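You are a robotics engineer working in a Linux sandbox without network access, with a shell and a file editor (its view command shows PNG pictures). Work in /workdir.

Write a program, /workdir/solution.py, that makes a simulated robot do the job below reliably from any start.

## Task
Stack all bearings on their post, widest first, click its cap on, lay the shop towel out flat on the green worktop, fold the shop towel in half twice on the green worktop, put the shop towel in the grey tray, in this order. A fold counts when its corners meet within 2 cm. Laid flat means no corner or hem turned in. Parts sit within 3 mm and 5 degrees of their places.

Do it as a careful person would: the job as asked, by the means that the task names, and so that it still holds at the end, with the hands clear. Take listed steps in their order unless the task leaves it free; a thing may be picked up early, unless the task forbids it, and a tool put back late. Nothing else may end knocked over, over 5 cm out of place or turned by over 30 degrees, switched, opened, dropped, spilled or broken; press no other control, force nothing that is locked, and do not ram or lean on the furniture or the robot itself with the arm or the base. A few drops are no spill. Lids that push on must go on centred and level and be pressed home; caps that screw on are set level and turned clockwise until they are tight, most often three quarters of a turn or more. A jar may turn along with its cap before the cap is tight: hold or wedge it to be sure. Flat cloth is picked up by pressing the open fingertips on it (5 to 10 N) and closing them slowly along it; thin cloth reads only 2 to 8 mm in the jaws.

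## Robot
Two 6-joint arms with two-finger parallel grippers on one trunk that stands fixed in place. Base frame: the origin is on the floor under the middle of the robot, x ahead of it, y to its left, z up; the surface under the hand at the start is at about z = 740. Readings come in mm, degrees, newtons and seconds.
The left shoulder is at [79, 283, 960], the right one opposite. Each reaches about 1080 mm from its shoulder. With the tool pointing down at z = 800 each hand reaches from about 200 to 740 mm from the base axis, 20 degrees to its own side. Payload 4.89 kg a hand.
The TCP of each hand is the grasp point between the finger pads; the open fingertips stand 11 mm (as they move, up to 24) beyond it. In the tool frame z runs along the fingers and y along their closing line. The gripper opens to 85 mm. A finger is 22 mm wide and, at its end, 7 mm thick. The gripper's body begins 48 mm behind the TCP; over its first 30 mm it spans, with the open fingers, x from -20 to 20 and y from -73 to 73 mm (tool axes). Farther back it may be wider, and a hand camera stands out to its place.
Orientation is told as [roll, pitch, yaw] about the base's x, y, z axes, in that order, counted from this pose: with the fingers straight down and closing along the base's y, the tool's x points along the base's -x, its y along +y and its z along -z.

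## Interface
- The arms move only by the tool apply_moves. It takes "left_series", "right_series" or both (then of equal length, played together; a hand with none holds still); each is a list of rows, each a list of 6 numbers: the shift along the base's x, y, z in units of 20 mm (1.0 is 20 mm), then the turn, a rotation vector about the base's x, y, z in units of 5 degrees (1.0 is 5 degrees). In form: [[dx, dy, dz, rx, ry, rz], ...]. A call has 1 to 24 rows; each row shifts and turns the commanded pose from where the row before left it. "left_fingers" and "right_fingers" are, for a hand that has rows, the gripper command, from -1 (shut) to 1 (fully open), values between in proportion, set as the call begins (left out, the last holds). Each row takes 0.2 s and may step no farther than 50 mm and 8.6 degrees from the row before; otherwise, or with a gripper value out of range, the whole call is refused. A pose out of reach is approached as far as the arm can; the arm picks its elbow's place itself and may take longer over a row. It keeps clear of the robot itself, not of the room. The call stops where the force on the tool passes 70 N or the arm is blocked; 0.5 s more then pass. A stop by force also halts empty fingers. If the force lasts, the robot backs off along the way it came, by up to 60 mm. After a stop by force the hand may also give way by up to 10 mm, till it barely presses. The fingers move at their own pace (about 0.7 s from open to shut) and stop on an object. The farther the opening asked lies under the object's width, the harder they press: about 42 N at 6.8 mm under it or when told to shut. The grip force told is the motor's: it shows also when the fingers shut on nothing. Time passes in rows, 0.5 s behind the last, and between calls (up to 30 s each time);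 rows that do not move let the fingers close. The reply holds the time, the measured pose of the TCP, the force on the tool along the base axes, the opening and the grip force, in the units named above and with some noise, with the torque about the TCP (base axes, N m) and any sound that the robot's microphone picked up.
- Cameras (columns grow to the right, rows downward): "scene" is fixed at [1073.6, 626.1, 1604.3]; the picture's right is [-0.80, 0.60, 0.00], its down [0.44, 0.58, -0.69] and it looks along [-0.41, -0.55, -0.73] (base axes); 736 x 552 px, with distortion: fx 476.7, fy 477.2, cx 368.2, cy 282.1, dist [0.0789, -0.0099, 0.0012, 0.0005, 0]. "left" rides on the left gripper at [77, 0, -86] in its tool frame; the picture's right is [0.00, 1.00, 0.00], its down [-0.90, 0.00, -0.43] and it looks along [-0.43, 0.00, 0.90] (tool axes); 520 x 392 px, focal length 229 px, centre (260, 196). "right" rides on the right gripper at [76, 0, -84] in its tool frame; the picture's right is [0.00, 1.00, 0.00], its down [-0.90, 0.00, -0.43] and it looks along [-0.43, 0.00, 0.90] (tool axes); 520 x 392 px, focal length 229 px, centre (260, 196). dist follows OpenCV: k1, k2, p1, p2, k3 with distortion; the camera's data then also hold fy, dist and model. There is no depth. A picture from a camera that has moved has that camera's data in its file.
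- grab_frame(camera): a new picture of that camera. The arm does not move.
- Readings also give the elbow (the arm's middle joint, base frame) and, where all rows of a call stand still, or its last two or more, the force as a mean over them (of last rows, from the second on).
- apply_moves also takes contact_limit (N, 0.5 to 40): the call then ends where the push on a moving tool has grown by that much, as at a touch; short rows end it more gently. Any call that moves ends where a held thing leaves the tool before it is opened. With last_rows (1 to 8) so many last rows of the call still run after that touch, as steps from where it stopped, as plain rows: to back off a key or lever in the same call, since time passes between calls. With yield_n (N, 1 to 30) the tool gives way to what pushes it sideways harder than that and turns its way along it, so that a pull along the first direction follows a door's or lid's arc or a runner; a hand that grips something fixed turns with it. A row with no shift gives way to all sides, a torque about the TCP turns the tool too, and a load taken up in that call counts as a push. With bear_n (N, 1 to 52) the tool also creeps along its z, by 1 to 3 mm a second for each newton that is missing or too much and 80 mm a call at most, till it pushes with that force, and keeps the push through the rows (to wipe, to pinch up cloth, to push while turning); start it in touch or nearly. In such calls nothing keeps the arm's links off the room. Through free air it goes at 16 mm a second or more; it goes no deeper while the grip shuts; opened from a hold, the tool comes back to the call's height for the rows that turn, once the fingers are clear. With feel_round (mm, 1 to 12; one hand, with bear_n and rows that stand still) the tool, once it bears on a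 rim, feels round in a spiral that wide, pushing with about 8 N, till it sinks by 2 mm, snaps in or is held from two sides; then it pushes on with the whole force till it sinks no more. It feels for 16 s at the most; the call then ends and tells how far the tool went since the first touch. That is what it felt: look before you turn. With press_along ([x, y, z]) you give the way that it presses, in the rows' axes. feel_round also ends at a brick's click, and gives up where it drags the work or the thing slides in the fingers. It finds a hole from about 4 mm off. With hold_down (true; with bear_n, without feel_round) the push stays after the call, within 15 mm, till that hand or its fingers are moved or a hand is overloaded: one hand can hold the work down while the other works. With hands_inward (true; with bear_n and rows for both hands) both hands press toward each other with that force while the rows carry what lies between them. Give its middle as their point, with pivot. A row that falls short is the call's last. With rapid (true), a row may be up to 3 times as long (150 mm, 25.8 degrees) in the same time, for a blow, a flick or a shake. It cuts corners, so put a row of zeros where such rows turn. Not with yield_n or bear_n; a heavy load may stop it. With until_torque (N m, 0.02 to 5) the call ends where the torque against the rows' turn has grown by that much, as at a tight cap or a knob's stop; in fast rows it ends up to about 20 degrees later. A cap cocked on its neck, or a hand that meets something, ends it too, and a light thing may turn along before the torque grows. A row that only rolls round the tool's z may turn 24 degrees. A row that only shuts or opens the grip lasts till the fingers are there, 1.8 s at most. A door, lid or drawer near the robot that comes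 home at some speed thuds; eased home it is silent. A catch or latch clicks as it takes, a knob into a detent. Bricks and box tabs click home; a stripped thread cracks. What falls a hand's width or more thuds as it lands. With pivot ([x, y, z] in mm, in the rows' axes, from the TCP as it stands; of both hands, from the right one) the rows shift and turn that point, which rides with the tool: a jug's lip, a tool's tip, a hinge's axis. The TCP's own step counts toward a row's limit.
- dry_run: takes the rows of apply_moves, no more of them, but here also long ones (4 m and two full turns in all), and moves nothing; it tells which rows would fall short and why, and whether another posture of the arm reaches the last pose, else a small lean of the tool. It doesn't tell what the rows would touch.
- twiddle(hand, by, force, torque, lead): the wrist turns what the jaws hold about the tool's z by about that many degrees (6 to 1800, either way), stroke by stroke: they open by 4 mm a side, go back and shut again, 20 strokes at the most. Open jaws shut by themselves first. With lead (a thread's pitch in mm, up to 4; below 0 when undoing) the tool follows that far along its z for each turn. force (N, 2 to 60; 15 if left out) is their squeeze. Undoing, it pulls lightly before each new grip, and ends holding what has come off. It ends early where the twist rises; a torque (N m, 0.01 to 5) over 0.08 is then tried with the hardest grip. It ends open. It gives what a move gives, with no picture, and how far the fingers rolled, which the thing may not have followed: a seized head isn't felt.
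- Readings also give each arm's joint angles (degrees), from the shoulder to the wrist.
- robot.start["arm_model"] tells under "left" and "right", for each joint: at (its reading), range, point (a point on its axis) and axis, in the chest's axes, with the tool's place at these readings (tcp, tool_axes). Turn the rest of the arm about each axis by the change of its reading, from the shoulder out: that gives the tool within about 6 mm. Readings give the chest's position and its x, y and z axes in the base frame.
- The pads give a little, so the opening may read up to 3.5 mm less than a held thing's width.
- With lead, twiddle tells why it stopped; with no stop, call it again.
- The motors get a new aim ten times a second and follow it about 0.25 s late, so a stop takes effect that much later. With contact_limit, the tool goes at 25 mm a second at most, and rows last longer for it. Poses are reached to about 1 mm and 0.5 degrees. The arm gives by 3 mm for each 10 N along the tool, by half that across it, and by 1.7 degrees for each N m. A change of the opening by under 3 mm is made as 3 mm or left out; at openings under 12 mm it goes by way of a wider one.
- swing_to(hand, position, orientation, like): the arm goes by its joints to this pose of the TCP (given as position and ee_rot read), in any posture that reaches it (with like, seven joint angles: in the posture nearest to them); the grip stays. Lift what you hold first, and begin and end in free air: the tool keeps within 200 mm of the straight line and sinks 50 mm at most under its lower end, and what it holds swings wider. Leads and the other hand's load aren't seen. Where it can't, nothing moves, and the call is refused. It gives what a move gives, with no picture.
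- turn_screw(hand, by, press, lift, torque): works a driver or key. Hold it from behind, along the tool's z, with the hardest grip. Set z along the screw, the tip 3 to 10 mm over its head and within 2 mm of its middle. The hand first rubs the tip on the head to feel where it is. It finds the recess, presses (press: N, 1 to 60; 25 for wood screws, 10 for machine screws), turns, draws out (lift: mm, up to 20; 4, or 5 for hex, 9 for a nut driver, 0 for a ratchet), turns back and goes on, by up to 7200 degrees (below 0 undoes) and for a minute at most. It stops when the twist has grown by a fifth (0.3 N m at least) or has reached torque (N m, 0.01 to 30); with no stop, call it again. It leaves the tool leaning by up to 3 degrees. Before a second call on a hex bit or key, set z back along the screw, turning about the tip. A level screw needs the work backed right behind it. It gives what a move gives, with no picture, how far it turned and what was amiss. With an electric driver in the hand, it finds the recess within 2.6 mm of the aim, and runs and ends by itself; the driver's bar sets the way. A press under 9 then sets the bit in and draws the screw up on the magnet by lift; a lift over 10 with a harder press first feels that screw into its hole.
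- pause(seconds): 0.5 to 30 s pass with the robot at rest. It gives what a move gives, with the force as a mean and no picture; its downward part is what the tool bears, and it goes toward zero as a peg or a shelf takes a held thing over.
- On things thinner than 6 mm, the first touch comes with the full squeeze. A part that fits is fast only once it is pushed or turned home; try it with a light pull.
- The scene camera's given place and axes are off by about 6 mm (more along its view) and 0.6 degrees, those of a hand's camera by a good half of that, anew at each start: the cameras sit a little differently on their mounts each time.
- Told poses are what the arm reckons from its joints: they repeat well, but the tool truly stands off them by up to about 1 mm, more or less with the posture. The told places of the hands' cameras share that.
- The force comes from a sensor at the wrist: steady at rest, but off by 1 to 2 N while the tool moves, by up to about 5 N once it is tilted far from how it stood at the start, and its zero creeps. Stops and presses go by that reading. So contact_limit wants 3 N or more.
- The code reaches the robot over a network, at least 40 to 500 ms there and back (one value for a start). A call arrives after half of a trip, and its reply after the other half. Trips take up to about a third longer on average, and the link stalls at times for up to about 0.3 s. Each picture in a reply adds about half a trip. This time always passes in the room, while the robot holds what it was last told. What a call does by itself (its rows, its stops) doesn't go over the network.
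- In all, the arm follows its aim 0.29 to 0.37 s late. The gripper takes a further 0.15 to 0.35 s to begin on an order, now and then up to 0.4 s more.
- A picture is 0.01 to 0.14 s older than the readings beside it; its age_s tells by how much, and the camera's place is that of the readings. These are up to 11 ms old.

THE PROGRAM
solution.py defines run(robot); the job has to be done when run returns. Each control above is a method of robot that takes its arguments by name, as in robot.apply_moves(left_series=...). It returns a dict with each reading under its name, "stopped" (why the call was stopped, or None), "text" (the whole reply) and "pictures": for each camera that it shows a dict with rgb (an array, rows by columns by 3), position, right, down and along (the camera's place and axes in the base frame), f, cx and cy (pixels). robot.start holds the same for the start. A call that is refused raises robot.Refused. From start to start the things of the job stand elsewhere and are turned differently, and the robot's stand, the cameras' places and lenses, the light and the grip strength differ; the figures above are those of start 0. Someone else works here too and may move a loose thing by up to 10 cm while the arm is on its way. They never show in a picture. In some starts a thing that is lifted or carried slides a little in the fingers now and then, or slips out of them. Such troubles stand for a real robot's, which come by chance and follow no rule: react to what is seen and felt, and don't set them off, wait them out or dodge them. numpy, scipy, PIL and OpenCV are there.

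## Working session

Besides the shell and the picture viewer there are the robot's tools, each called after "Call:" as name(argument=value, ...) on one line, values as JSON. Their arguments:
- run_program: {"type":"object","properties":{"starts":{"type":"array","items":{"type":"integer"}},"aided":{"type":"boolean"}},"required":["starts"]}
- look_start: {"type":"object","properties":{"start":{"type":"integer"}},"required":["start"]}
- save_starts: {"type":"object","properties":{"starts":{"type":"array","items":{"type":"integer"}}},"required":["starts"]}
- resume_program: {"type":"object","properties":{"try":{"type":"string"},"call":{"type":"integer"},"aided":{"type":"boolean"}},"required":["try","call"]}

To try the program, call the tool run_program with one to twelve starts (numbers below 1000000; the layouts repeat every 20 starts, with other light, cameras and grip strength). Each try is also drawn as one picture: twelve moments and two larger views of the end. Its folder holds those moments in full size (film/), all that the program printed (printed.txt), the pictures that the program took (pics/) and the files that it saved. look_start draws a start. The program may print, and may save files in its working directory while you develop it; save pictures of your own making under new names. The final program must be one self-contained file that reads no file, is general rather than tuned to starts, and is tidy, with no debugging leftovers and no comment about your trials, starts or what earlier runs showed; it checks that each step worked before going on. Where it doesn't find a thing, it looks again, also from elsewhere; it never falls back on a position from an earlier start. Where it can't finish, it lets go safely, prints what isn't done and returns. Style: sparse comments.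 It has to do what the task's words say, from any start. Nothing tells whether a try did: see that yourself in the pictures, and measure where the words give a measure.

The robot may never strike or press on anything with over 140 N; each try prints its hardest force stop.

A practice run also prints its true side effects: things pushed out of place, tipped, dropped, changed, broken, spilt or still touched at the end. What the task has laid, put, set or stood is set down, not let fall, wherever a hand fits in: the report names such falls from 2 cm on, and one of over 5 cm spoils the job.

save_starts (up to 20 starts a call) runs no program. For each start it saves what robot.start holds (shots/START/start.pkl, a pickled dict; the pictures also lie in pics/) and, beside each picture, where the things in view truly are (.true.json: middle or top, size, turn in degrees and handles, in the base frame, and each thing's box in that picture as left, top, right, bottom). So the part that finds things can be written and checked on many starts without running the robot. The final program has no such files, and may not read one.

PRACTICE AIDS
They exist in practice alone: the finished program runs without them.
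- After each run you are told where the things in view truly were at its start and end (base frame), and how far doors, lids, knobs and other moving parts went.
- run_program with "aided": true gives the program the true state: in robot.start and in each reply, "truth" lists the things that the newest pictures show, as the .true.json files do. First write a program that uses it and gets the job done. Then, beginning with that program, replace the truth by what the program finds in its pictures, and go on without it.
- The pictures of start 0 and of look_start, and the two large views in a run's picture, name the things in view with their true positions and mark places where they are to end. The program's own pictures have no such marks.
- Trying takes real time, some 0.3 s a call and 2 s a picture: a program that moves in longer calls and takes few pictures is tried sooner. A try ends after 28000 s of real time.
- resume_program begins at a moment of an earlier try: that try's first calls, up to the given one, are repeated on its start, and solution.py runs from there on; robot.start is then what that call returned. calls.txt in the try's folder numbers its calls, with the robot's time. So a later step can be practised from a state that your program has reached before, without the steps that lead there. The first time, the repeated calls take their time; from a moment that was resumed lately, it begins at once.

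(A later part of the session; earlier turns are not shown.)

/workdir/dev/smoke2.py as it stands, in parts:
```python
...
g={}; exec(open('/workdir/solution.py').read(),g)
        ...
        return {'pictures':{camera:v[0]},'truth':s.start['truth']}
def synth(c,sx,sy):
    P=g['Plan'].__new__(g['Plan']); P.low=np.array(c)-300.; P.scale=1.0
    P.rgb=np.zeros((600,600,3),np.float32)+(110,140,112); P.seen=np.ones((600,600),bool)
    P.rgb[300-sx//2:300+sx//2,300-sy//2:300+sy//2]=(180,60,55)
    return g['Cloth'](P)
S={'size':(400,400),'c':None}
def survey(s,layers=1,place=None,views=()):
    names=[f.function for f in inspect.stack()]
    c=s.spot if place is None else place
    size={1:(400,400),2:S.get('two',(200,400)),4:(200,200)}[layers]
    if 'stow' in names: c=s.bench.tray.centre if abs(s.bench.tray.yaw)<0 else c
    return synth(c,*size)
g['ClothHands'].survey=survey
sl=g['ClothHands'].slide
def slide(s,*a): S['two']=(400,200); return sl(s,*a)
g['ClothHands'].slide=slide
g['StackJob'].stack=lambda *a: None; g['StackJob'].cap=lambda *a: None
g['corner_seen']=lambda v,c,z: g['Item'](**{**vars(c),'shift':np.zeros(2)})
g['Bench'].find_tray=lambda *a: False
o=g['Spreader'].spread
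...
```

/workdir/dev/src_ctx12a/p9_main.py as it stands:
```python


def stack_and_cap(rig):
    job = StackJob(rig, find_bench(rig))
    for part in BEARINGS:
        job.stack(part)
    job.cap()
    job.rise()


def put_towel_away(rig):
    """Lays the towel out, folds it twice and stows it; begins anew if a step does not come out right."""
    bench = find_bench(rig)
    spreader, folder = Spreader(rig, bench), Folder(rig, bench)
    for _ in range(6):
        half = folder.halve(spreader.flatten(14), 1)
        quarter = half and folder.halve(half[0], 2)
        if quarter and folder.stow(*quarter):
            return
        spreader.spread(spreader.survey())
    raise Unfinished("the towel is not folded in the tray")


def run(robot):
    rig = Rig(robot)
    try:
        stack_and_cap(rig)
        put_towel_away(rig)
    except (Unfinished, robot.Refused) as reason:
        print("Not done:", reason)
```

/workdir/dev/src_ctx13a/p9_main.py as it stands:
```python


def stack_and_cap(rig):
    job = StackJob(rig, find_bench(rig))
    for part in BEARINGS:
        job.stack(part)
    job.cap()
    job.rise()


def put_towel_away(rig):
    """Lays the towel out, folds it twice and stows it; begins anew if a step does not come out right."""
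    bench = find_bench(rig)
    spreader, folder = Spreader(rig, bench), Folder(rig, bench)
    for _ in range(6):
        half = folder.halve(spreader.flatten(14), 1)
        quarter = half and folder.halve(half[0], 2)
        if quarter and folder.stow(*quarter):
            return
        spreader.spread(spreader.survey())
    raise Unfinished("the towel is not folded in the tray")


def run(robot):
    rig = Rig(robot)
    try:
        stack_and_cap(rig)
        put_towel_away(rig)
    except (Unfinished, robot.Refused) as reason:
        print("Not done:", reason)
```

```bash
cd /workdir && python - <<'E'
p='dev/smoke2.py'; s=open(p).read()
s=s.replace("g['Bench'].find_tray=","g['Cloth'].margin=lambda s: 46\ng['Cloth'].first_kind=lambda s: int(sys.argv[2])\ng['Bench'].find_tray=")
s=s.replace("    if 'stow' in names: c=s.bench.tray.centre if abs(s.bench.tray.yaw)<0 else c\n    return synth(c,*size)","    return synth(c,*size,S.get('ang',0) if 'stow' in names else 0)")
s=s.replace("def synth(c,sx,sy):","def synth(c,sx,sy,ang=0):")
s=s.replace("    return g['Cloth'](P)","    if ang: P.rgb=cv2.warpAffine(P.rgb,cv2.getRotationMatrix2D((300,300),ang,1),(600,600),borderMode=cv2.BORDER_REPLICATE)\n    return g['Cloth'](P)")
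s=s.replace("def slide(s,*a): S['two']=(400,200); return sl(s,*a)","def slide(s,*a):\n    S['two']=(400,200)\n    if a[3]==4: S['ang']=S.get('ang',0)+a[2]\n    return sl(s,*a)")
open(p,'w').write(s)
E
for n in "0 0" "3 1" "12 1" "15 0"; do timeout 500 python dev/smoke2.py $n; grep -v "mv " /tmp/fake/log.txt | grep -vE "TRUE|GAPS|short|seen|tips" | cut -c1-170 | tail -32; done
```

```text
1798230343.16
   post [523.1 139.8 763. ] 0.23
spread [(array([438.,  32.]), 1, 0.67), (array([ 438., -340.]), 0, 0.67)] [ 90. -90.] True
   taut 552.0 ['left', 'right']
iron (array([825. ,  46.5]), 1) (array([ 825. , -354.5]), 1)
iron (array([ 424. , -354.5]), 1) (array([424. ,  46.5]), 1)
   flat? True True 46
FLAT 39.0 1798230345.34
fold 1 [(-45, 20), (45, 20)]
   stretched 357.62 381.02 [0. 0. 0.] [0. 0. 0.]
iron (array([424. ,  46.5]), 0) (array([ 424. , -354.5]), 0)
HALF True 90
slide [ 524.  -154.5] [ 644.  -169.5] [625.  -53.5] 90.0 11.92
fold 2 [(135, 20), (45, 20)]
   stretched 151.02 174.42 [0. 0. 0.] [0. 0. 0.]
iron (array([424. ,  46.5]), 0) (array([ 424. , -154.5]), 0)
   hands meet 0 1.0
   hands meet 2 0.5
   hands meet 2 0.5
   hands meet 2 0.5
QUARTER True 117.0
slide [524.  -54.5] [ 762.9 -233.9] [ 762.9 -233.9] -161.92 14.94
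draw [ 699.4 -358.6] [-0.5 -0.9] [ 707.5 -342.6  764.     5.     0.   -26.9]
   in tray -16.38 [ 602.2 -550.5] [ 602.5 -549.8] 6.08 18.08
STOWED True
END 140.0 1798230347.4
1798230347.9
   post [473.5  40.  763. ] 0.21
spread [(array([ 438., -421.]), 0, 0.67), (array([ 811., -421.]), 1, 0.67)] [  -0. -180.] True
   taut 552.0 ['left', 'right']
iron (array([825. , -34.4]), 1) (array([ 825. , -435.4]), 1)
iron (array([ 424. , -435.4]), 1) (array([424. , -34.4]), 1)
   flat? True True 46
FLAT 40.0 1798230350.09
fold 1 [(135, 20), (45, 20)]
   stretched 357.62 381.02 [0. 0. 0.] [0. 0. 0.]
iron (array([424. , -34.4]), 0) (array([ 424. , -435.4]), 0)
HALF True -90
slide [ 524.  -235.4] [ 584.  -235.4] [ 625.  -165.4] -90.0 206.25
fold 2 [(-45, 20), (45, 20)]
   stretched 151.02 174.42 [0. 0. 0.] [0. 0. 0.]
iron (array([424. , -65.4]), 0) (array([ 424. , -266.4]), 0)
   hands meet 0 0.75
   hands meet 2 0.5
   hands meet 2 0.5
   hands meet 2 0.5
QUARTER True 117.0
slide [ 524.  -166.4] [ 524.  -241.4] [ 467.6 -272. ] -30.96 64.79
draw [ 501.3 -408.6] [ 0.2 -1. ] [ 496.9 -391.1  764.     5.     0.    14. ]
   in tray -16.56 [ 553.8 -616.4] [ 553.1 -616.6] 71.04 -30.96
STOWED True
END 138.0 1798230351.73
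1798230352.21
   post [373.6 188.3 763. ] 0.25
spread [(array([ 438., -266.]), 0, 0.67), (array([ 811., -267.]), 1, 0.67)] [  -0. -180.] True
   taut 552.0 ['left', 'right']
iron (array([825. , 120.4]), 1) (array([ 825. , -280.6]), 1)
iron (array([ 424. , -280.6]), 1) (array([424. , 120.4]), 1)
   flat? True True 46
FLAT 42.0 1798230354.33
fold 1 [(-45, 10), (45, 20)]
   stretched 357.62 381.02 [0. 0. 0.] [0. 0. 0.]
iron (array([424. , 120.4]), 0) (array([ 424. , -280.6]), 0)
HALF True -90
slide [524.  -80.6] [674.  -95.6] [625.  -17.6] -90.0 102.49
fold 2 [(-45, 20), (45, 20)]
   stretched 151.02 174.42 [0. 0. 0.] [0. 0. 0.]
iron (array([424. ,  82.4]), 0) (array([ 424. , -118.6]), 0)
   hands meet 0 0.75
   hands meet 2 0.5
   hands meet 2 0.5
   hands meet 2 0.5
QUARTER True 122.0
slide [524.  -18.6] [ 547.6 -121.2] [ 547.6 -121.2] -59.65 5.26
draw [ 511.6 -257. ] [-0.3 -1. ] [ 516.1 -239.6  764.     5.     0.   -14.7]
   in tray -34.37 [ 457.8 -464.6] [ 457.1 -464.4] 30.35 30.34
STOWED True
END 143.0 1798230356.04
1798230356.55
   post [422.5  89.7 763. ] 0.22
spread [(array([ 438., -370.]), 0, 0.67), (array([ 811., -370.]), 1, 0.67)] [  -0. -180.] True
   taut 552.0 ['left', 'right']
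iron (array([825. ,  16.6]), 1) (array([ 825. , -384.4]), 1)
iron (array([ 424. , -384.4]), 1) (array([424. ,  16.6]), 1)
   flat? True True 46
FLAT 40.0 1798230358.77
fold 1 [(-45, 10), (45, 20)]
   stretched 357.62 381.02 [0. 0. 0.] [0. 0. 0.]
iron (array([424. ,  16.6]), 0) (array([ 424. , -384.4]), 0)
HALF True 90
slide [ 524.  -184.4] [ 794.  -184.4] [ 625.  -116.4] 90.0 111.91
fold 2 [(-45, 20), (45, 20)]
   stretched 151.02 174.42 [0. 0. 0.] [0. 0. 0.]
iron (array([424. , -16.4]), 0) (array([ 424. , -217.4]), 0)
   hands meet 0 0.75
   hands meet 2 0.5
   hands meet 2 0.5
   hands meet 2 0.5
QUARTER True 117.0
slide [ 524.  -117.4] [ 641.4 -219. ] [ 641.4 -219. ] -154.62 7.76
draw [ 594.1 -350.3] [-0.3 -0.9] [ 600.2 -333.3  764.     5.     0.   -19.7]
   in tray -16.18 [ 522.2 -553.4] [ 522.5 -552.7] 13.38 25.38
STOWED True
END 139.0 1798230360.69
```

```bash
cd /workdir && ls && ls src dev | head -100 && wc -l src/*.py && cat dev/build.sh && cat dev/m55.py
```

```text
dev
pics
runs
shots
solution.py
src
start0
dev:
base0.py
build.sh
bx.sh
crop.py
dbg.py
exp2.py
exp3.py
exp_common.py
fake.py
layouts.py
lg.sh
load.py
m10.py
m11.py
m12.py
m13.py
m14.py
m15.py
m20.py
m21.py
m30.py
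m40.py
m41.py
m42.py
m43.py
m44.py
m50.py
m51.py
m52.py
m53.py
m54.py
m55.py
m60.py
m8.py
m9.py
main_exp4.py
mkstate.py
mont.py
mounts.pkl
old2_p6.py
old3_p6.py
old4_p5.py
old4_p6.py
old4_p7.py
old4_p8.py
old_p3.py
old_p5.py
old_p6.py
pics_at.py
rx.sh
smoke.py
smoke2.py
src_ctx10a
src_ctx11a
src_ctx12a
src_ctx13a
src_ctx7
src_ctx8
src_ctx9a
state_032_40.py
surv.py
t_after.py
t_bench.py
t_blunt.py
t_cal.py
t_cap.py
t_cap2.py
t_cap3.py
t_cap4.py
t_cap5.py
t_cap6.py
t_close.py
t_cloth.py
t_corner.py
t_corners.py
t_cq.py
t_draw.py
t_drawpic.py
t_ends.py
t_f2b.py
t_f2pic.py
t_fing.py
t_fold2.py
t_fold3.py
t_fold4.py
t_fold5.py
t_frame.py
t_gap.py
t_hem.py
t_kind.py
t_land.py
t_lm.py
t_margin.py
t_mask.py
t_moved.py
t_open.py
t_open2.py
t_part.py
t_pk.py
   112 src/p0_head.py
   131 src/p1_rig.py
   204 src/p2_view.py
   315 src/p3_parts.py
   389 src/p4_stack.py
   185 src/p5_cloth.py
   228 src/p6_towel.py
   175 src/p7_flat.py
   227 src/p8_fold.py
    30 src/p9_main.py
  1996 total
#!/bin/bash
# usage: build.sh main.py  (debug build)
cd /workdir; cat dev/dbg.py src/p[0-8]*.py ${1:-src/p9_main.py} > solution.py; python3 -c "import ast;ast.parse(open('solution.py').read())"; date
def run(robot):
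    import traceback
    dbg(time.time()); dbg_truth(robot.start)
    rig = Rig(robot)
    try:
        bench = find_bench(rig)
        spreader, folder = Spreader(rig, bench), Folder(rig, bench)
        cloth = spreader.flatten(7); dbg('FLAT', rig.state['clock'], time.time())
        r = folder.fold_twice(cloth); dbg('QUARTER', bool(r), rig.state['clock'])
        r = r and folder.stow(r); dbg('STOWED', r)
    except Exception as e:
        dbg('UNFINISHED', traceback.format_exc())
    dbg('END', rig.state['clock'], time.time())
```

```bash
cd /workdir && cat src/p8_fold.py
```

```text
# For folding one layer and two: how much of a corner is taken into the fingers, how far short of the lower half's
# end the upper half is to stop, and the height of the way at each share of its length.
FOLDS = {1: Item(bite=34.0, aim=-3.0, arc=((0, 0.1, 0.3, 0.4, 0.55, 1), (0, 32, 90, 97, 76, 0))),
         2: Item(bite=38.0, aim=1.0, arc=((0, 0.1, 0.25, 0.4, 0.65, 0.8, 1), (0, 30, 55, 55, 12, 3, 0)))}


def has_size(cloth, length, width):
    """Whether the towel lies as a clean rectangle of about this size."""
    sides = np.sort(cloth.box.sides)
    return abs(sides[1] - length) < 30 and abs(sides[0] - width) < 30 and cloth.fill > 0.86


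class Folder(ClothHands):
    """Folds the towel toward the robot, turns it, folds it again and draws it into the tray."""

    def __init__(self, rig, bench):
        super().__init__(rig, bench)
        self.turn = 90

    def plan(self, cloth, layers):
        """How the hands can carry the far corners onto the near ones, or None."""
        bite = FOLDS[layers].bite
        movers, targets = dict(zip(HANDS, cloth.frame[2:])), dict(zip(HANDS, cloth.frame[1::-1]))
        holds = {hand: hold_at(c.tip, c.inward, bite / 2 - 2, bite + 4, layers) for hand, c in movers.items()}
        turns = {hand: wrap(heading(-targets[hand].inward) - heading(movers[hand].inward)) for hand in HANDS}
        plan = Item(**vars(FOLDS[layers]), movers=movers, targets=targets, holds=holds, turns=turns, layers=layers,
                    z=TOP + layers * LAYER, span=norm(movers["left"].tip - movers["right"].tip) - 1.4 * bite + 5,
                    flaps=dict.fromkeys(HANDS, 18.0))

        def outline(hand, p, tilt):
            return [shifted(p, dz=HOVER), p, *self.way(plan, hand, p, tilt, (0.35, 0.8, 1.0))]

        def options(hand):
            stances = sorted(self.stances(hand, holds[hand], turns[hand]), key=lambda p: -SIDE[hand] * axes(p)[1, 0])
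            for tilt, p in itertools.product((20, 10, 0), stances):
                way = self.way(plan, hand, p, tilt, np.linspace(0.1, 1, 19))
                if min(self.bench.gap(q, 24) for q in (*way, backed(way[-1], 35))) > 3:
                    if self.rig.reaches({hand: outline(hand, p, tilt)}, alone=True):
                        yield p, tilt

        for choice in itertools.product(*(itertools.islice(options(hand), 2) for hand in HANDS)):
            if self.rig.reaches({hand: outline(hand, *option) for hand, option in zip(HANDS, choice)}):
                plan.poses, plan.tilts = (dict(zip(HANDS, column)) for column in zip(*choice))
                dbg("fold", layers, [(round(p[5]), tilt) for p, tilt in choice])
                return plan
        dbg("fold", layers, None)
        return None

    @staticmethod
    def way(plan, hand, start, tilt, shares):
        """Poses on the way of a fold: up and over, then low and flat, so that the upper half comes down taut."""
        yaw, target = start[5] + plan.turns[hand], plan.targets[hand]
        inset = (norm(plan.targets["left"].tip - plan.targets["right"].tip) - plan.span) / 2
        a, b = tips(start), np.r_[target.tip + (plan.flaps[hand], inset) @ target.hems, plan.z + 20]
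        roll = tilt * (direction(yaw + 90) @ target.inward)
        points = [a + s * (b - a) + np.interp(s, *plan.arc) * UP for s in shares]
        return [by_tips(point, point[2], np.interp(s, (0.05, 0.8), (start[5], yaw)), roll=np.interp(s, (0.5, 0.97), (start[3], roll)))
                for s, point in zip(shares, points)]

    def carry(self, plan, shares, **options):
        """True if the hands still have the cloth after this part of the way."""
        self.rig.follow({h: self.way(plan, h, plan.poses[h], plan.tilts[h], shares) for h in HANDS}, **options)
        return all(map(self.has_cloth, HANDS))

    def corners_seen(self, corners, z):
        views = {hand: self.rig.look(hand) for hand in HANDS}
        dbg_views("corners", views.values(), mount=self.rig.mount, corners=corners, z=z)
        seen = {hand: corner_seen(views[hand], corners[hand], z) for hand in HANDS}
        dbg_corners(self.rig, "seen")
        dbg("   seen", *[(corners[h].tip, seen[h] and seen[h].shift, round(corners[h].blunt), tips(self.rig.pose(h)), self.rig.opening(h)) for h in HANDS], self.rig.force("left"))
        return seen

    def span(self):
        return norm(tips(self.rig.pose("left")) - tips(self.rig.pose("right")))

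    def take(self, plan):
        """True if both hands have pinched their corners."""
        rig = self.rig
        if not self.hover(plan.poses, {hand: hold.width for hand, hold in plan.holds.items()}):
            return False
        seen = self.corners_seen(plan.movers, plan.z)
        if not all(corner and norm(corner.tip - plan.movers[hand].tip) < 14 for hand, corner in seen.items()):
            return False
        held = self.sweep_up(plan.holds, {h: shifted(p, *(seen[h].tip - plan.movers[h].tip)) for h, p in plan.poses.items()})
        dbg_views("pinched", [rig.look(hand) for hand in HANDS], mount=rig.mount)
        dbg_corners(rig, "pinched")
        dbg("   tips", *[tips(rig.pose(h)) for h in HANDS], *[rig.opening(h) for h in HANDS], rig.force("left"))
        plan.poses, plan.span = {hand: rig.pose(hand) for hand in HANDS}, self.span() + 3
        return held

    def shortfall(self, plan, hand):
        """Looks how far the upper half has still to go, and aims the hand at that."""
        view, target = self.rig.look(hand), plan.targets[hand]
        moved = tip_offset(view, target, plan.z)
        if moved is not None and abs(moved).max() < 25:
            target.tip = target.tip + moved @ target.hems
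        held = (tips(self.rig.pose(hand))[:2] - target.tip) @ target.hems[0]
        end = stripe_offset(view, target, plan.z + 5, 0, held - 29)
        short = (held - 22 if end is None else end) - plan.aim
        plan.flaps[hand] = max(5.0, held - max(short, 0.0))
        dbg_views("landed", [view], mount=self.rig.mount, target=target, hand=hand, z=plan.z)
        dbg("   short", hand, moved, "held", held, "end", end, "short", short, "tip", target.tip, tips(self.rig.pose(hand)), self.rig.opening(hand))
        return short

    def fold(self, plan):
        """Carries the pinched corners over and lays them down; True if the halves then end together."""
        rig = self.rig
        plan.flaps = dict.fromkeys(HANDS, 33.0)
        dbg_if(self.carry(plan, 0.2 * eased(6)) and dbg_views("lifted", [rig.look(hand) for hand in HANDS], mount=rig.mount, movers=plan.movers, z=plan.z))
        dbg_corners(rig, "lifted")
        if self.carry(plan, 0.2 + 0.6 * eased(15)):
            self.stretch(24, 2)
            dbg("   stretched", plan.span, self.span(), rig.force("left"), rig.force("right"))
            plan.span = max(plan.span, self.span() - 5)
        drifts = {h: c.shift[0] for h, c in self.corners_seen(plan.targets, plan.z).items() if c and abs(c.shift[0]) < 35}
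        for hand, target in plan.targets.items():
            target.tip = target.tip + drifts.get(hand, next(iter(drifts.values()), 0.0)) * target.hems[0]
        holding = self.carry(plan, 0.8 + 0.2 * eased(6))
        for pulls_left in (3, 2, 1, 0):
            shortfalls = [self.shortfall(plan, hand) for hand in HANDS]
            dbg_corners(rig, "landing")
            if not holding or not pulls_left or max(shortfalls) < 3:
                break
            holding = self.carry(plan, [1.0], step=5)
        dbg_corners(rig, "landed")
        rig.stay(HANDS, 3, dict.fromkeys(HANDS, 24))
        away = {hand: backed(rig.pose(hand), 35) for hand in HANDS}
        rig.move(away, step=12)
        rig.move({hand: pose(p, TOUCH + HOVER, p[5]) for hand, p in away.items()})
        dbg_corners(rig, "released")
        dbg_gaps("released")
        return holding and max(map(abs, shortfalls)) < 40

    def square_up(self, cloth):
        """Turns the folded towel so that its ends lie near and far; gives it as it then lies."""
        goal = self.bench.place_for(self.spot[0], SQUARE * (TOWEL / 2, TOWEL / 4))
        across = cloth.box.sides[1] > cloth.box.sides[0]
        if not across and abs(heading(cloth.box.axes[0])) < 8 and norm(cloth.box.centre - goal) < 25:
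            return cloth
        if not self.slide(cloth, goal, self.turn * across - heading(cloth.box.axes[0]), 2) and across:
            self.turn = -self.turn
        cloth = self.survey(2, goal)
        dbg_gaps("slid")
        return cloth

    def halve(self, cloth, layers):
        """Folds once; gives the towel as it then lies, or None if it did not come out right."""
        width = TOWEL / layers
        for _ in range(4):
            if layers == 2 and has_size(cloth, TOWEL, width):
                cloth = self.square_up(cloth)
            if not has_size(cloth, TOWEL, width):
                return None
            self.go(PARK)
            plan = abs(cloth.box.sides[0] - TOWEL) < 30 and self.plan(cloth, layers)
            if plan and self.take(plan) and self.fold(plan):
                self.iron([Item(tip=c.tip, end=c.tip, inward=c.inward, blunt=0.0) for c in plan.targets.values()], 2 * layers)
                cloth = self.survey(2 * layers, cloth.box.centre - (TOWEL / 4, 0))
                dbg_gaps(f"fold{layers}")
                return cloth if has_size(cloth, width, TOWEL / 2) else None
            self.let_go(HANDS, 50)
            cloth = self.survey(layers, cloth.box.centre)
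        return None

    def fold_twice(self, cloth):
        """The turn between the folds is such that a corner with like hems ends on top: those lie flattest."""
        self.turn = -90 if cloth.first_kind() else 90
        half = self.halve(cloth, 1)
        dbg("HALF", bool(half), self.turn)
        return half and self.halve(half, 2)

    def way_in(self, middle):
        """The direction in which to enter the tray, across one of its corners, and where to line up for it."""
        tray, rated = self.bench.tray, []
        for diagonal, swerve in itertools.product(SQUARE @ tray.axes / np.sqrt(2), (0, 6, -6, 12, -12)):
            way = turned(diagonal, swerve)
            start = tray.centre - 355 * way
            room = self.bench.clearance(start + 145 * np.array([perp(way), -way, -perp(way)])).min()
            rated.append((3 * min(room - 10, 0) - 0.5 * norm(start - middle) - 2 * abs(swerve), way, start))
        return max(rated, key=lambda entry: entry[0])[1:]

    def drawing(self, start, way):
        """The hand's way from a pinch at the towel's corner: over the rim, across the tray, and down."""
        marks = [(self.bench.tray.centre + along * way, lift) for along, lift in ((-197, 60), (-132, 66), (27, 60), (97, 22))]
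        return [start] + [pose(xy, TOUCH + lift, start[5]) for xy, lift in marks if (xy - start[:2]) @ way > 5]

    def draw_in(self, corner, way):
        """Takes the folded towel by the corner where its folds meet and draws it into the tray."""
        rig = self.rig
        holds = {"right": hold_at(corner.end, corner.inward, 18, 48, 4)}
        poses = self.arrange(holds, sequel=lambda p: {"right": self.drawing(p["right"], way)})
        dbg("draw", holds["right"].point, way, poses and poses["right"])
        if poses and self.hover(poses, {"right": 48}) and self.sweep_up(holds, poses):
            dbg_corners(rig, "pinched")
            dbg_gaps("pinched")
            rig.move({"right": self.drawing(rig.pose("right"), way)[1:]}, step=10)
            dbg_corners(rig, "drawn")
        self.let_go(["right"], 30)

    def stow(self, cloth):
        """Puts the folded towel in the tray; True if it then lies there, still folded."""
        rig, bench = self.rig, self.bench
        self.go({"left": PARK["left"], "right": pose(bench.tray.centre + (40, 0), 1060, pitch=15)}, {"right": 85})
        bench.find_tray([rig.look("right")])
        closed = unit((1, np.sign(self.turn)) @ cloth.box.axes)
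        way, line_up = self.way_in(cloth.box.centre)
        for _ in range(6):
            corner = min(cloth.frame, key=lambda c: c.inward @ closed)
            closed, angle = -corner.inward, wrap(heading(way) - heading(-corner.inward))
            on_worktop = outside(bench.tray, cloth.edge).min() > -10
            if on_worktop and (abs(angle) > 10 or norm(cloth.box.centre - line_up) > 25):
                if self.slide(cloth, line_up, angle, 4):
                    closed = way
                cloth = self.survey(4, line_up)
                dbg_gaps("lined")
            elif on_worktop or (bench.tray.centre - cloth.box.centre) @ way > 45:
                self.draw_in(corner, way)
                cloth = self.survey(4, bench.tray.centre)
                dbg_gaps("tray")
                dbg("   in tray", outside(bench.tray, cloth.edge).max(), bench.tray.centre, cloth.box.centre, bench.tray.yaw, heading(cloth.box.axes[0]))
            if not has_size(cloth, TOWEL / 2, TOWEL / 2):
                return False
            if outside(bench.tray, cloth.edge).max() < 8:
                return True
        return False
```

```bash
cd /workdir && cat src/p0_head.py src/p1_rig.py src/p5_cloth.py
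```

```text
"""Stack the bearings, cap the post, then flatten, fold and put away the shop towel."""
import itertools
from types import SimpleNamespace as Item

import cv2
import numpy as np
from scipy import ndimage
from scipy.optimize import least_squares, linear_sum_assignment
from scipy.signal import fftconvolve
from scipy.spatial.transform import Rotation

HANDS = ("left", "right")
SIDE = {"left": 1, "right": -1}
WIDE_OPEN = dict.fromkeys(HANDS, 85)
ARM_BASE = {hand: np.array([60.0, 420.0 * SIDE[hand]]) for hand in HANDS}
REACH = 910.0
FINGERS_DOWN = np.diag([-1.0, 1.0, -1.0])
UP = np.array([0.0, 0.0, 1.0])
TOP = 740.0


class Unfinished(Exception):
    """A step of the job cannot be completed."""


def norm(v):
    return float(np.linalg.norm(v))


def unit(v):
    return np.asarray(v, float) / max(norm(v), 1e-9)


def wrap(angle, period=360.0):
    return (angle + period / 2) % period - period / 2


def heading(v):
    return float(np.degrees(np.arctan2(v[1], v[0])))


def direction(angle):
    return np.array([np.cos(np.radians(angle)), np.sin(np.radians(angle))])


def perp(v):
    return np.array([-v[1], v[0]])


def scatter(points):
    return max(norm(a - b) for a, b in itertools.combinations(points, 2))


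def pose(xy, z, yaw=0.0, pitch=0.0, roll=0.0):
    return np.array([xy[0], xy[1], z, roll, pitch, yaw], float)


def axes(p):
    return Rotation.from_euler("xyz", p[3:], degrees=True).as_matrix() @ FINGERS_DOWN


def oriented(position, tool, yaw):
    """The pose with these tool axes, its yaw counted near a given one."""
    angles = Rotation.from_matrix(tool @ FINGERS_DOWN).as_euler("xyz", degrees=True)
    return np.r_[position, angles[:2], yaw + wrap(angles[2] - yaw)]


def placed(p, grasped, point):
    """The pose moved so that a point given in the tool frame comes to a place."""
    return np.r_[point - axes(p) @ grasped, p[3:]]


def slant(normal):
    return float(np.degrees(np.arccos(np.clip(normal[2], -1, 1))))


def shifted(p, dx=0.0, dy=0.0, dz=0.0):
    return p + np.array([dx, dy, dz, 0, 0, 0])


def at_height(p, z):
    return shifted(p, dz=z - p[2])


def eased(n):
    t = np.arange(1, n + 1) / n
    return t - 0.7 * np.sin(2 * np.pi * t) / (2 * np.pi)


def tip_reach(opening):
    """How far the fingertips stand beyond the TCP; they swing on 57 mm links."""
    return 57 * np.sqrt(1 - (opening / 114 - 0.105) ** 2) - 32.7


def tips(p, opening=0.0):
    return p[:3] + tip_reach(opening) * axes(p)[:, 2]


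def by_tips(xy, z, yaw, pitch=0.0, roll=0.0):
    """The pose that brings the shut fingertips to a point."""
    p = pose(xy, z, yaw, pitch, roll)
    return shifted(p, *(-tip_reach(0) * axes(p)[:, 2]))


def backed(p, distance):
    return shifted(p, *(-distance * axes(p)[:, 2]))


def turned(v, angle):
    return v[0] * direction(angle) + v[1] * direction(angle + 90)


# Balls that wrap a hand above its fingers: middles in the tool frame, and radii.
HAND_BALLS = np.array([(0, 0, -15, 22), (0, 48, -62, 27), (0, -48, -62, 27), (0, 0, -110, 48), (0, 0, -170, 50),
                       (0, 0, -230, 55), (50, 0, -110, 25), (77, 0, -92, 27)], float)


def balls(p):
    return p[:3] + HAND_BALLS[:, :3] @ axes(p).T


def hands_apart(left, right):
    gaps = np.linalg.norm(balls(left)[:, None] - balls(right), axis=-1) - HAND_BALLS[:, 3:] - HAND_BALLS[:, 3]
    return gaps.min() > 6


class Rig:
    """The two arms, driven by absolute poses [x, y, z, roll, pitch, yaw]."""

    def __init__(self, robot):
        self.robot = robot
        self.state = robot.start
        self.sounds = ""
        self.mount = {hand: np.zeros(6) for hand in HANDS}
        self.gain = {hand: np.ones(3) for hand in HANDS}

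    def pose(self, hand):
        p = np.array([*self.state[hand + "_position"], *self.state[hand + "_ee_rot"]], float)
        arm = -SIDE[hand] * self.state[hand + "_joint angles"][0]
        p[5] = arm + wrap(p[5] - arm)
        return p

    def opening(self, hand):
        return self.state[hand + "_opening"]

    def force(self, hand):
        return np.array(self.state.get(hand + "_mean force", self.state[hand + "_ft_force"]), float)

    @staticmethod
    def neutral_yaw(hand, xy):
        """The yaw at which the wrist is in the middle of its travel."""
        arm = xy[:2] - ARM_BASE[hand]
        return heading(arm) + SIDE[hand] * np.degrees(np.arcsin(min(0.9, 127 / norm(arm))))

    def rows(self, ways, step, turn):
        """Rows that take each hand through its poses, all hands in step."""
        ways = {hand: [self.pose(hand), *np.atleast_2d(way)] for hand, way in ways.items()}
        rows = {hand: [] for hand in ways}
        for k in range(len(next(iter(ways.values()))) - 1):
            legs = [way[k + 1] - way[k] for way in ways.values()]
            n = int(max(np.ceil(max(norm(d[:3]) / step, 1.15 * norm(d[3:]) / turn, 1)) for d in legs))
            for hand, way in ways.items():
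                points = np.linspace(way[k], way[k + 1], n + 1)
                    twist = Rotation.from_matrix(axes(b) @ axes(a).T).as_rotvec(degrees=True)
                    rows[hand].append([float(v) for v in (*(b[:3] - a[:3]) / 20, *twist / 5)])
        return rows

    def play(self, rows, fingers=None, **options):
        count = len(next(iter(rows.values())))
        for first in range(0, count, 24):
            call = {hand + "_series": series[first:first + 24] for hand, series in rows.items()}
            for hand, opening in (fingers or {}).items():
                call[hand + "_fingers"] = float(np.clip(opening / 42.5 - 1, -1, 1))
            self.state = self.robot.apply_moves(**call, **options)
            self.sounds += str(self.state.get("heard", ""))
            dbg_move(self, rows, fingers, options)
            if self.state["stopped"]:
                return False
        return True

    def move(self, ways, fingers=None, step=48.0, turn=8.4, **options):
        """True unless the move was stopped on the way."""
        return self.play(self.rows(ways, step, turn), fingers, **options)

    def travel(self, ways, fingers=None):
        """A brisk move through free air; True if every hand got there."""
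        self.move(ways, fingers, step=70.0, turn=18.0, rapid=True)
        return self.arrived(ways)

    def follow(self, ways, **options):
        """Moves along paths to their ends, even if a hand loses its load on the way."""
        for _ in range(3):
            self.move(ways, **options)
            if self.arrived(ways):
                return True
            gone = np.argmin(sum(np.linalg.norm(np.array(way) - self.pose(hand), axis=1) for hand, way in ways.items()))
            ways = {hand: way[min(gone + 1, len(way) - 1):] for hand, way in ways.items()}
        return False

    def arrived(self, ways, within=8.0):
        return all(norm(self.pose(hand) - np.atleast_2d(way)[-1]) < within for hand, way in ways.items())

    def stay(self, hands, rows=1, fingers=None, **options):
        return self.play({hand: [[0.0] * 6] * rows for hand in hands}, fingers, **options)

    def grip(self, fingers, **options):
        return self.stay(fingers, 1, fingers, **options)

    def reaches(self, ways, alone=False):
        """Whether the arms could follow these poses, clear of each other."""
        legs = len(np.atleast_2d(next(iter(ways.values()))))
        left, right = (np.vstack([self.pose(hand), ways.get(hand, [self.pose(hand)] * legs)]) for hand in HANDS)
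        for k, t in itertools.product(range(0 if alone else legs), (0.25, 0.5, 0.75, 1.0)):
            if not hands_apart(left[k] + t * (left[k + 1] - left[k]), right[k] + t * (right[k + 1] - right[k])):
                dbg("   hands meet", k, t)
                return False
        for step, turn in ((150, 45), (300, 90), (900, 170)):
            rows = self.rows(ways, step, turn)
            if len(next(iter(rows.values()))) <= max(24, legs):
                break
        try:
            reply = self.robot.dry_run(**{hand + "_series": series for hand, series in rows.items()})
        except self.robot.Refused:
            return False
        dbg_if("fall short" in reply["text"], "   dry:", reply["text"][:170])
        return "fall short" not in reply["text"]

    def calibrate(self, hand):
        """Finds how the hand's camera sits and sees colours, unless that is known; the fingers must be fully open."""
        if not self.mount[hand].any():
            view = self.look(hand)
            self.mount[hand] = view.mount_error()
            self.gain[hand] *= view.balance()

    def look(self, hand):
        reply = self.robot.grab_frame(camera=hand)
        dbg_truth(reply)
        picture = reply["pictures"][hand]
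        rgb = np.clip(picture["rgb"] * self.gain[hand] + 0.5, 0, 255).astype(np.uint8)
        return View({**picture, "rgb": rgb}, self.pose(hand), self.opening(hand)).remounted(self.mount[hand])


TOWEL = 400.0
CHECK = 50.0
STRIPE = 5.0


def cloth_mask(plan):
    """The largest patch of red checks, with the pale stripes along its hems."""
    red, yellow, light = chroma(plan.rgb)
    core = morph((red > 0.075) & (yellow < 0.55 * red) & plan.seen, cv2.MORPH_OPEN, 5)
    core = ndimage.binary_fill_holes(largest(morph(core, cv2.MORPH_CLOSE, 17)))
    if not core.any():
        return core
    rim = morph(core, cv2.MORPH_DILATE, 13) & (red > -0.005) & (yellow < np.maximum(0.085, 0.8 * red)) & plan.seen
    rim &= (red > 0.03) | (light > np.median(light[core]))
    return ndimage.binary_fill_holes(largest(morph(core | rim, cv2.MORPH_OPEN, 3)))


class Cloth:
    """The towel's outline in a plan, and the corners that lie free on the worktop."""

    def __init__(self, plan):
        self.plan, self.mask = plan, cloth_mask(plan)
        self.found = self.whole = self.mask.sum() > 0.04 * TOWEL ** 2
        if not self.found:
            return
        self.whole = plan.seen[morph(self.mask, cv2.MORPH_DILATE, 7)].all() and not (
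            self.mask[[0, -1]].any() or self.mask[:, [0, -1]].any())
        self.points = plan.place(np.argwhere(self.mask))
        self.centre = self.points.mean(0)
        self.cover = len(self.points) / TOWEL ** 2
        self.box = rectangle(plan.outline(self.mask))
        self.fill = len(self.points) / self.box.sides.prod()
        self.edge = self.evenly(plan.outline(self.mask))
        self.stripes = self.paleness()
        self.corners = self.free_corners()
        self.frame = [self.box_corner(*signs) for signs in ((-1, -1), (-1, 1), (1, 1), (1, -1))]
        self.sides = [norm(a.tip - b.tip) for a, b in zip(self.frame, self.frame[1:] + self.frame[:1])]

    def paleness(self):
        """A mix of red and green in which towel and worktop are equally dark and the stripes stand out."""
        rgb = cv2.GaussianBlur(self.plan.rgb, (0, 0), 0.8)
        beside = morph(self.mask, cv2.MORPH_DILATE, 25) & ~self.mask & self.plan.seen
        contrast = np.median(rgb[self.mask], 0) - np.median(rgb[beside], 0)
        mix = np.clip(contrast[0] / max(-contrast[1], 1.0), 1.0, 4.0)
        return np.log(rgb[..., 0] + mix * rgb[..., 1] + 20)

    @staticmethod
    def evenly(outline):
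        """The outline smoothed, anticlockwise, one point a millimetre."""
        if cv2.contourArea(outline.astype(np.float32), True) < 0:
            outline = outline[::-1]
        outline = ndimage.gaussian_filter1d(outline, 1.2, axis=0, mode="wrap")
        closed = np.vstack([outline, outline[:1]])
        run = np.r_[0, np.cumsum(np.linalg.norm(np.diff(closed, axis=0), axis=1))]
        at = np.arange(0, run[-1], 1.0)
        return np.stack([np.interp(at, run, closed[:, k]) for k in (0, 1)], 1)

    def around(self, point, radius=35):
        """The way into the cloth from a point of its outline, and the share of cloth about it."""
        near = self.points[np.linalg.norm(self.points - point, axis=1) < radius]
        return unit(near.mean(0) - point), len(near) / (np.pi * radius ** 2)

    def box_corner(self, *signs):
        """Where the two hems near a corner of the box would meet, and how far the cloth falls short of it."""
        inward = -np.array(signs)[:, None] * self.box.axes
        rough = self.box.centre - self.box.sides / 2 @ inward
        local = (self.edge - rough) @ inward.T
        lines = []
        for k in (0, 1):
            hem = self.edge[(local[:, k] > 38) & (local[:, k] < 140) & (local[:, 1 - k] < np.minimum(local[:, k], 50))]
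            if len(hem) < 40:
                return Item(tip=rough, hems=inward, inward=unit(inward.sum(0)), end=rough, blunt=np.inf)
            line = cv2.fitLine(hem.astype(np.float32), cv2.DIST_L1, 0, 0.01, 0.01).ravel().astype(float)
            lines.append((line[2:], line[:2] * np.sign(line[:2] @ inward[k])))
        (a, u), (b, v) = lines
        tip = a + u * np.linalg.lstsq(np.c_[u, -v], b - a, rcond=None)[0][0]
        end = self.edge[np.linalg.norm(self.edge - tip, axis=1).argmin()]
        blunt = norm(end - tip) * (self.plan.values(self.mask * 1.0, tip[None])[0] < 0.5)
        return Item(tip=tip, hems=np.array([u, v]), inward=unit(u + v), end=end, blunt=blunt)

    def free_corners(self):
        edge, n = self.edge, len(self.edge)
        ahead, behind = np.roll(edge, -25, 0) - edge, np.roll(edge, 25, 0) - edge
        angle = (np.degrees(np.arctan2(behind[:, 1], behind[:, 0]) - np.arctan2(ahead[:, 1], ahead[:, 0]))) % 360
        corners = []
        for k in np.flatnonzero((angle == ndimage.minimum_filter1d(angle, 31, mode="wrap")) & (angle < 125)):
            lines, bent = [], 0.0
            for way in (1, -1):
                arm = edge[(k + way * np.arange(6, 38)) % n]
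                along = np.linalg.svd(arm - arm.mean(0))[2][0]
                along = along * np.sign(along @ (arm[-1] - arm[0]))
                lines.append((arm.mean(0), along))
                bent = max(bent, float(np.std((arm - arm.mean(0)) @ perp(along))))
            (a, u), (b, v) = lines
            skew = abs(np.degrees(np.arcsin(np.clip(u @ v, -1, 1))))
            if skew > 28 or bent > 2.5:
                continue
            tip = a + u * np.linalg.solve(np.c_[u, -v], b - a)[0]
            blunt = norm(tip - edge[k])
            match, lined = self.pattern(tip, u, v)
            quality = match - 0.008 * skew - 0.08 * bent - 0.03 * max(0.0, blunt - 3)
            corners.append(Item(tip=tip, hems=(u, v), inward=unit(u + v), kind=sum(lined) % 2, quality=quality))
        return sorted(corners, key=lambda c: -c.quality)

    def pattern(self, tip, u, v):
        """How well the checks fit a true corner here, and which of its hems carry a stripe."""
        s = np.arange(1.5, 64.0)
        patch = tip + s[:, None, None] * u + s[None, :, None] * v
        valid = self.plan.values(self.mask.astype(np.float32), patch) > 0.99
        if valid.mean() < 0.5:
            return 0.0, (0, 0)
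        seen = self.plan.values(self.stripes, patch)
        seen = seen - ndimage.gaussian_filter(seen * valid, 9) / (ndimage.gaussian_filter(valid * 1.0, 9) + 1e-6)
        seen = seen[valid] - seen[valid].mean()
        best = (0.0, (0, 0))
        for lined in itertools.product((0, 1), repeat=2):
            for slack in itertools.product((-2.0, 0.0, 2.0), repeat=2):
                bands = []
                for has, off in zip(lined, slack):
                    middles = (STRIPE / 2 + 0.5, CHECK + 2 + off) if has else (CHECK - 1 + off,)
                    bands.append(sum(np.exp(-0.5 * ((s - m) / 2.6) ** 2) for m in middles))
                model = np.maximum(bands[0][:, None], bands[1][None, :])[valid]
                best = max(best, (float(unit(model - model.mean()) @ unit(seen)), lined))
        return best

    def first_kind(self):
        """The kind of the frame's first corner: 1 if just one of its hems carries a stripe. Kinds alternate all round."""
        fits = [self.pattern(corner.tip, *corner.hems) for corner in self.frame]
        return int(sum(match ** 3 * (-1) ** (sum(lined) + k) for k, (match, lined) in enumerate(fits)) < 0)

    def margin(self):
        """The least width of the checks along the hems; it is small where a hem is turned in."""
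        widths, depths = [], np.arange(22.0, 62)
        for a, b in zip(self.frame, self.frame[1:] + self.frame[:1]):
            along = unit(b.tip - a.tip)
            inward = perp(along) * np.sign(perp(along) @ a.inward)
            rays = a.tip + np.arange(40, norm(b.tip - a.tip) - 40, 3)[:, None, None] * along + np.arange(-30, 50)[:, None] * inward
            hem = rays[np.arange(len(rays)), (self.plan.values(self.mask * 1.0, rays) > 0.5).argmax(1)]
            pale = self.plan.values(self.stripes, hem[:, None] + depths[:, None] * inward)
            widths.append(depths[ndimage.median_filter(pale, (13, 1)).argmax(1)].min())
        return min(widths)


def corner_seen(view, corner, z):
    """A corner of the towel as a near view shows its hems, or None if there is none close to where it is expected."""
    plan = Plan([view], corner.tip - 110, corner.tip + 110, z)
    mask, steps, shift = cloth_mask(plan) * 1.0, np.arange(-40.0, 40), np.zeros(2)
    for k in (0, 1):
        rays = corner.tip + np.arange(28.0, 70, 2)[:, None, None] * corner.hems[1 - k] + steps[:, None] * corner.hems[k]
        inside, seen = plan.values(mask, rays) > 0.5, plan.values(plan.seen * 1.0, rays) > 0.99
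        first = inside.argmax(1)
        clear = (first > 4) & seen[np.arange(len(first)), first - 4]
        shift[k] = np.median(steps[first[clear]]) - 0.5 if clear.sum() > 4 else np.nan
    if np.isnan(shift).all():
        return None
    return Item(**{**vars(corner), "tip": corner.tip + np.nan_to_num(shift) @ corner.hems, "shift": shift})



def on_level(xy, z):
    return np.dstack([xy, np.full(xy.shape[:2], z)])


def tip_offset(view, corner, z):
    """How far along the hems of a corner the outermost tip of cloth lies; the fingers may be close by."""
    steps = np.arange(-36.0, 44, 0.5)
    red, yellow, _ = chroma(view.sample(on_level(corner.tip + steps[:, None, None] * corner.hems[0] + steps[:, None] * corner.hems[1], z)))
    checks = morph(morph((red > 0.075) & (yellow < 0.55 * red), cv2.MORPH_OPEN, 5), cv2.MORPH_DILATE, 25)
    cells = np.argwhere(largest(checks & morph((red > 0.01) & (yellow < np.maximum(0.085, 0.6 * red)), cv2.MORPH_OPEN, 5)))
    return steps[cells[np.argsort(cells.sum(1))[:40]].min(0)] if len(cells) > 400 else None


def stripe_offset(view, corner, z, hem, expected):
    """How far along one hem of a corner the stripes of the uppermost layer put that layer's end, or None."""
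    offsets, across, fits = np.arange(-24.0, 25) + round(expected), np.arange(24.0, 96, 2), []
    along = np.arange(offsets[0] + CHECK - 12, offsets[-1] + 2 * CHECK + 12)
    for skew in np.linspace(-0.2, 0.2, 11):
        points = corner.tip + (along[:, None] + skew * (across - 40))[..., None] * corner.hems[hem] + across[:, None] * corner.hems[1 - hem]
        green = view.sample(on_level(points, z), view.tones())[..., 1]
        ridge = np.clip(green - np.maximum(np.roll(green, 6, 0), np.roll(green, -6, 0)), -0.05, 0.25)
        fits.append(np.nansum(ridge, 1) / np.maximum(np.isfinite(ridge).sum(1), 12))
    fit = ndimage.gaussian_filter1d(np.array(fits), 1.0, axis=1).max(0)
    first, second = (np.interp(offsets + k * CHECK, along, f) for k, f in ((1, fit), (2, ndimage.maximum_filter1d(fit, 9))))
    best = (first + second + 0.3 * np.interp(offsets + 2 * CHECK - 2, along, fit)).argmax()
    return offsets[best] if first[best] + second[best] > 0.14 else None
```

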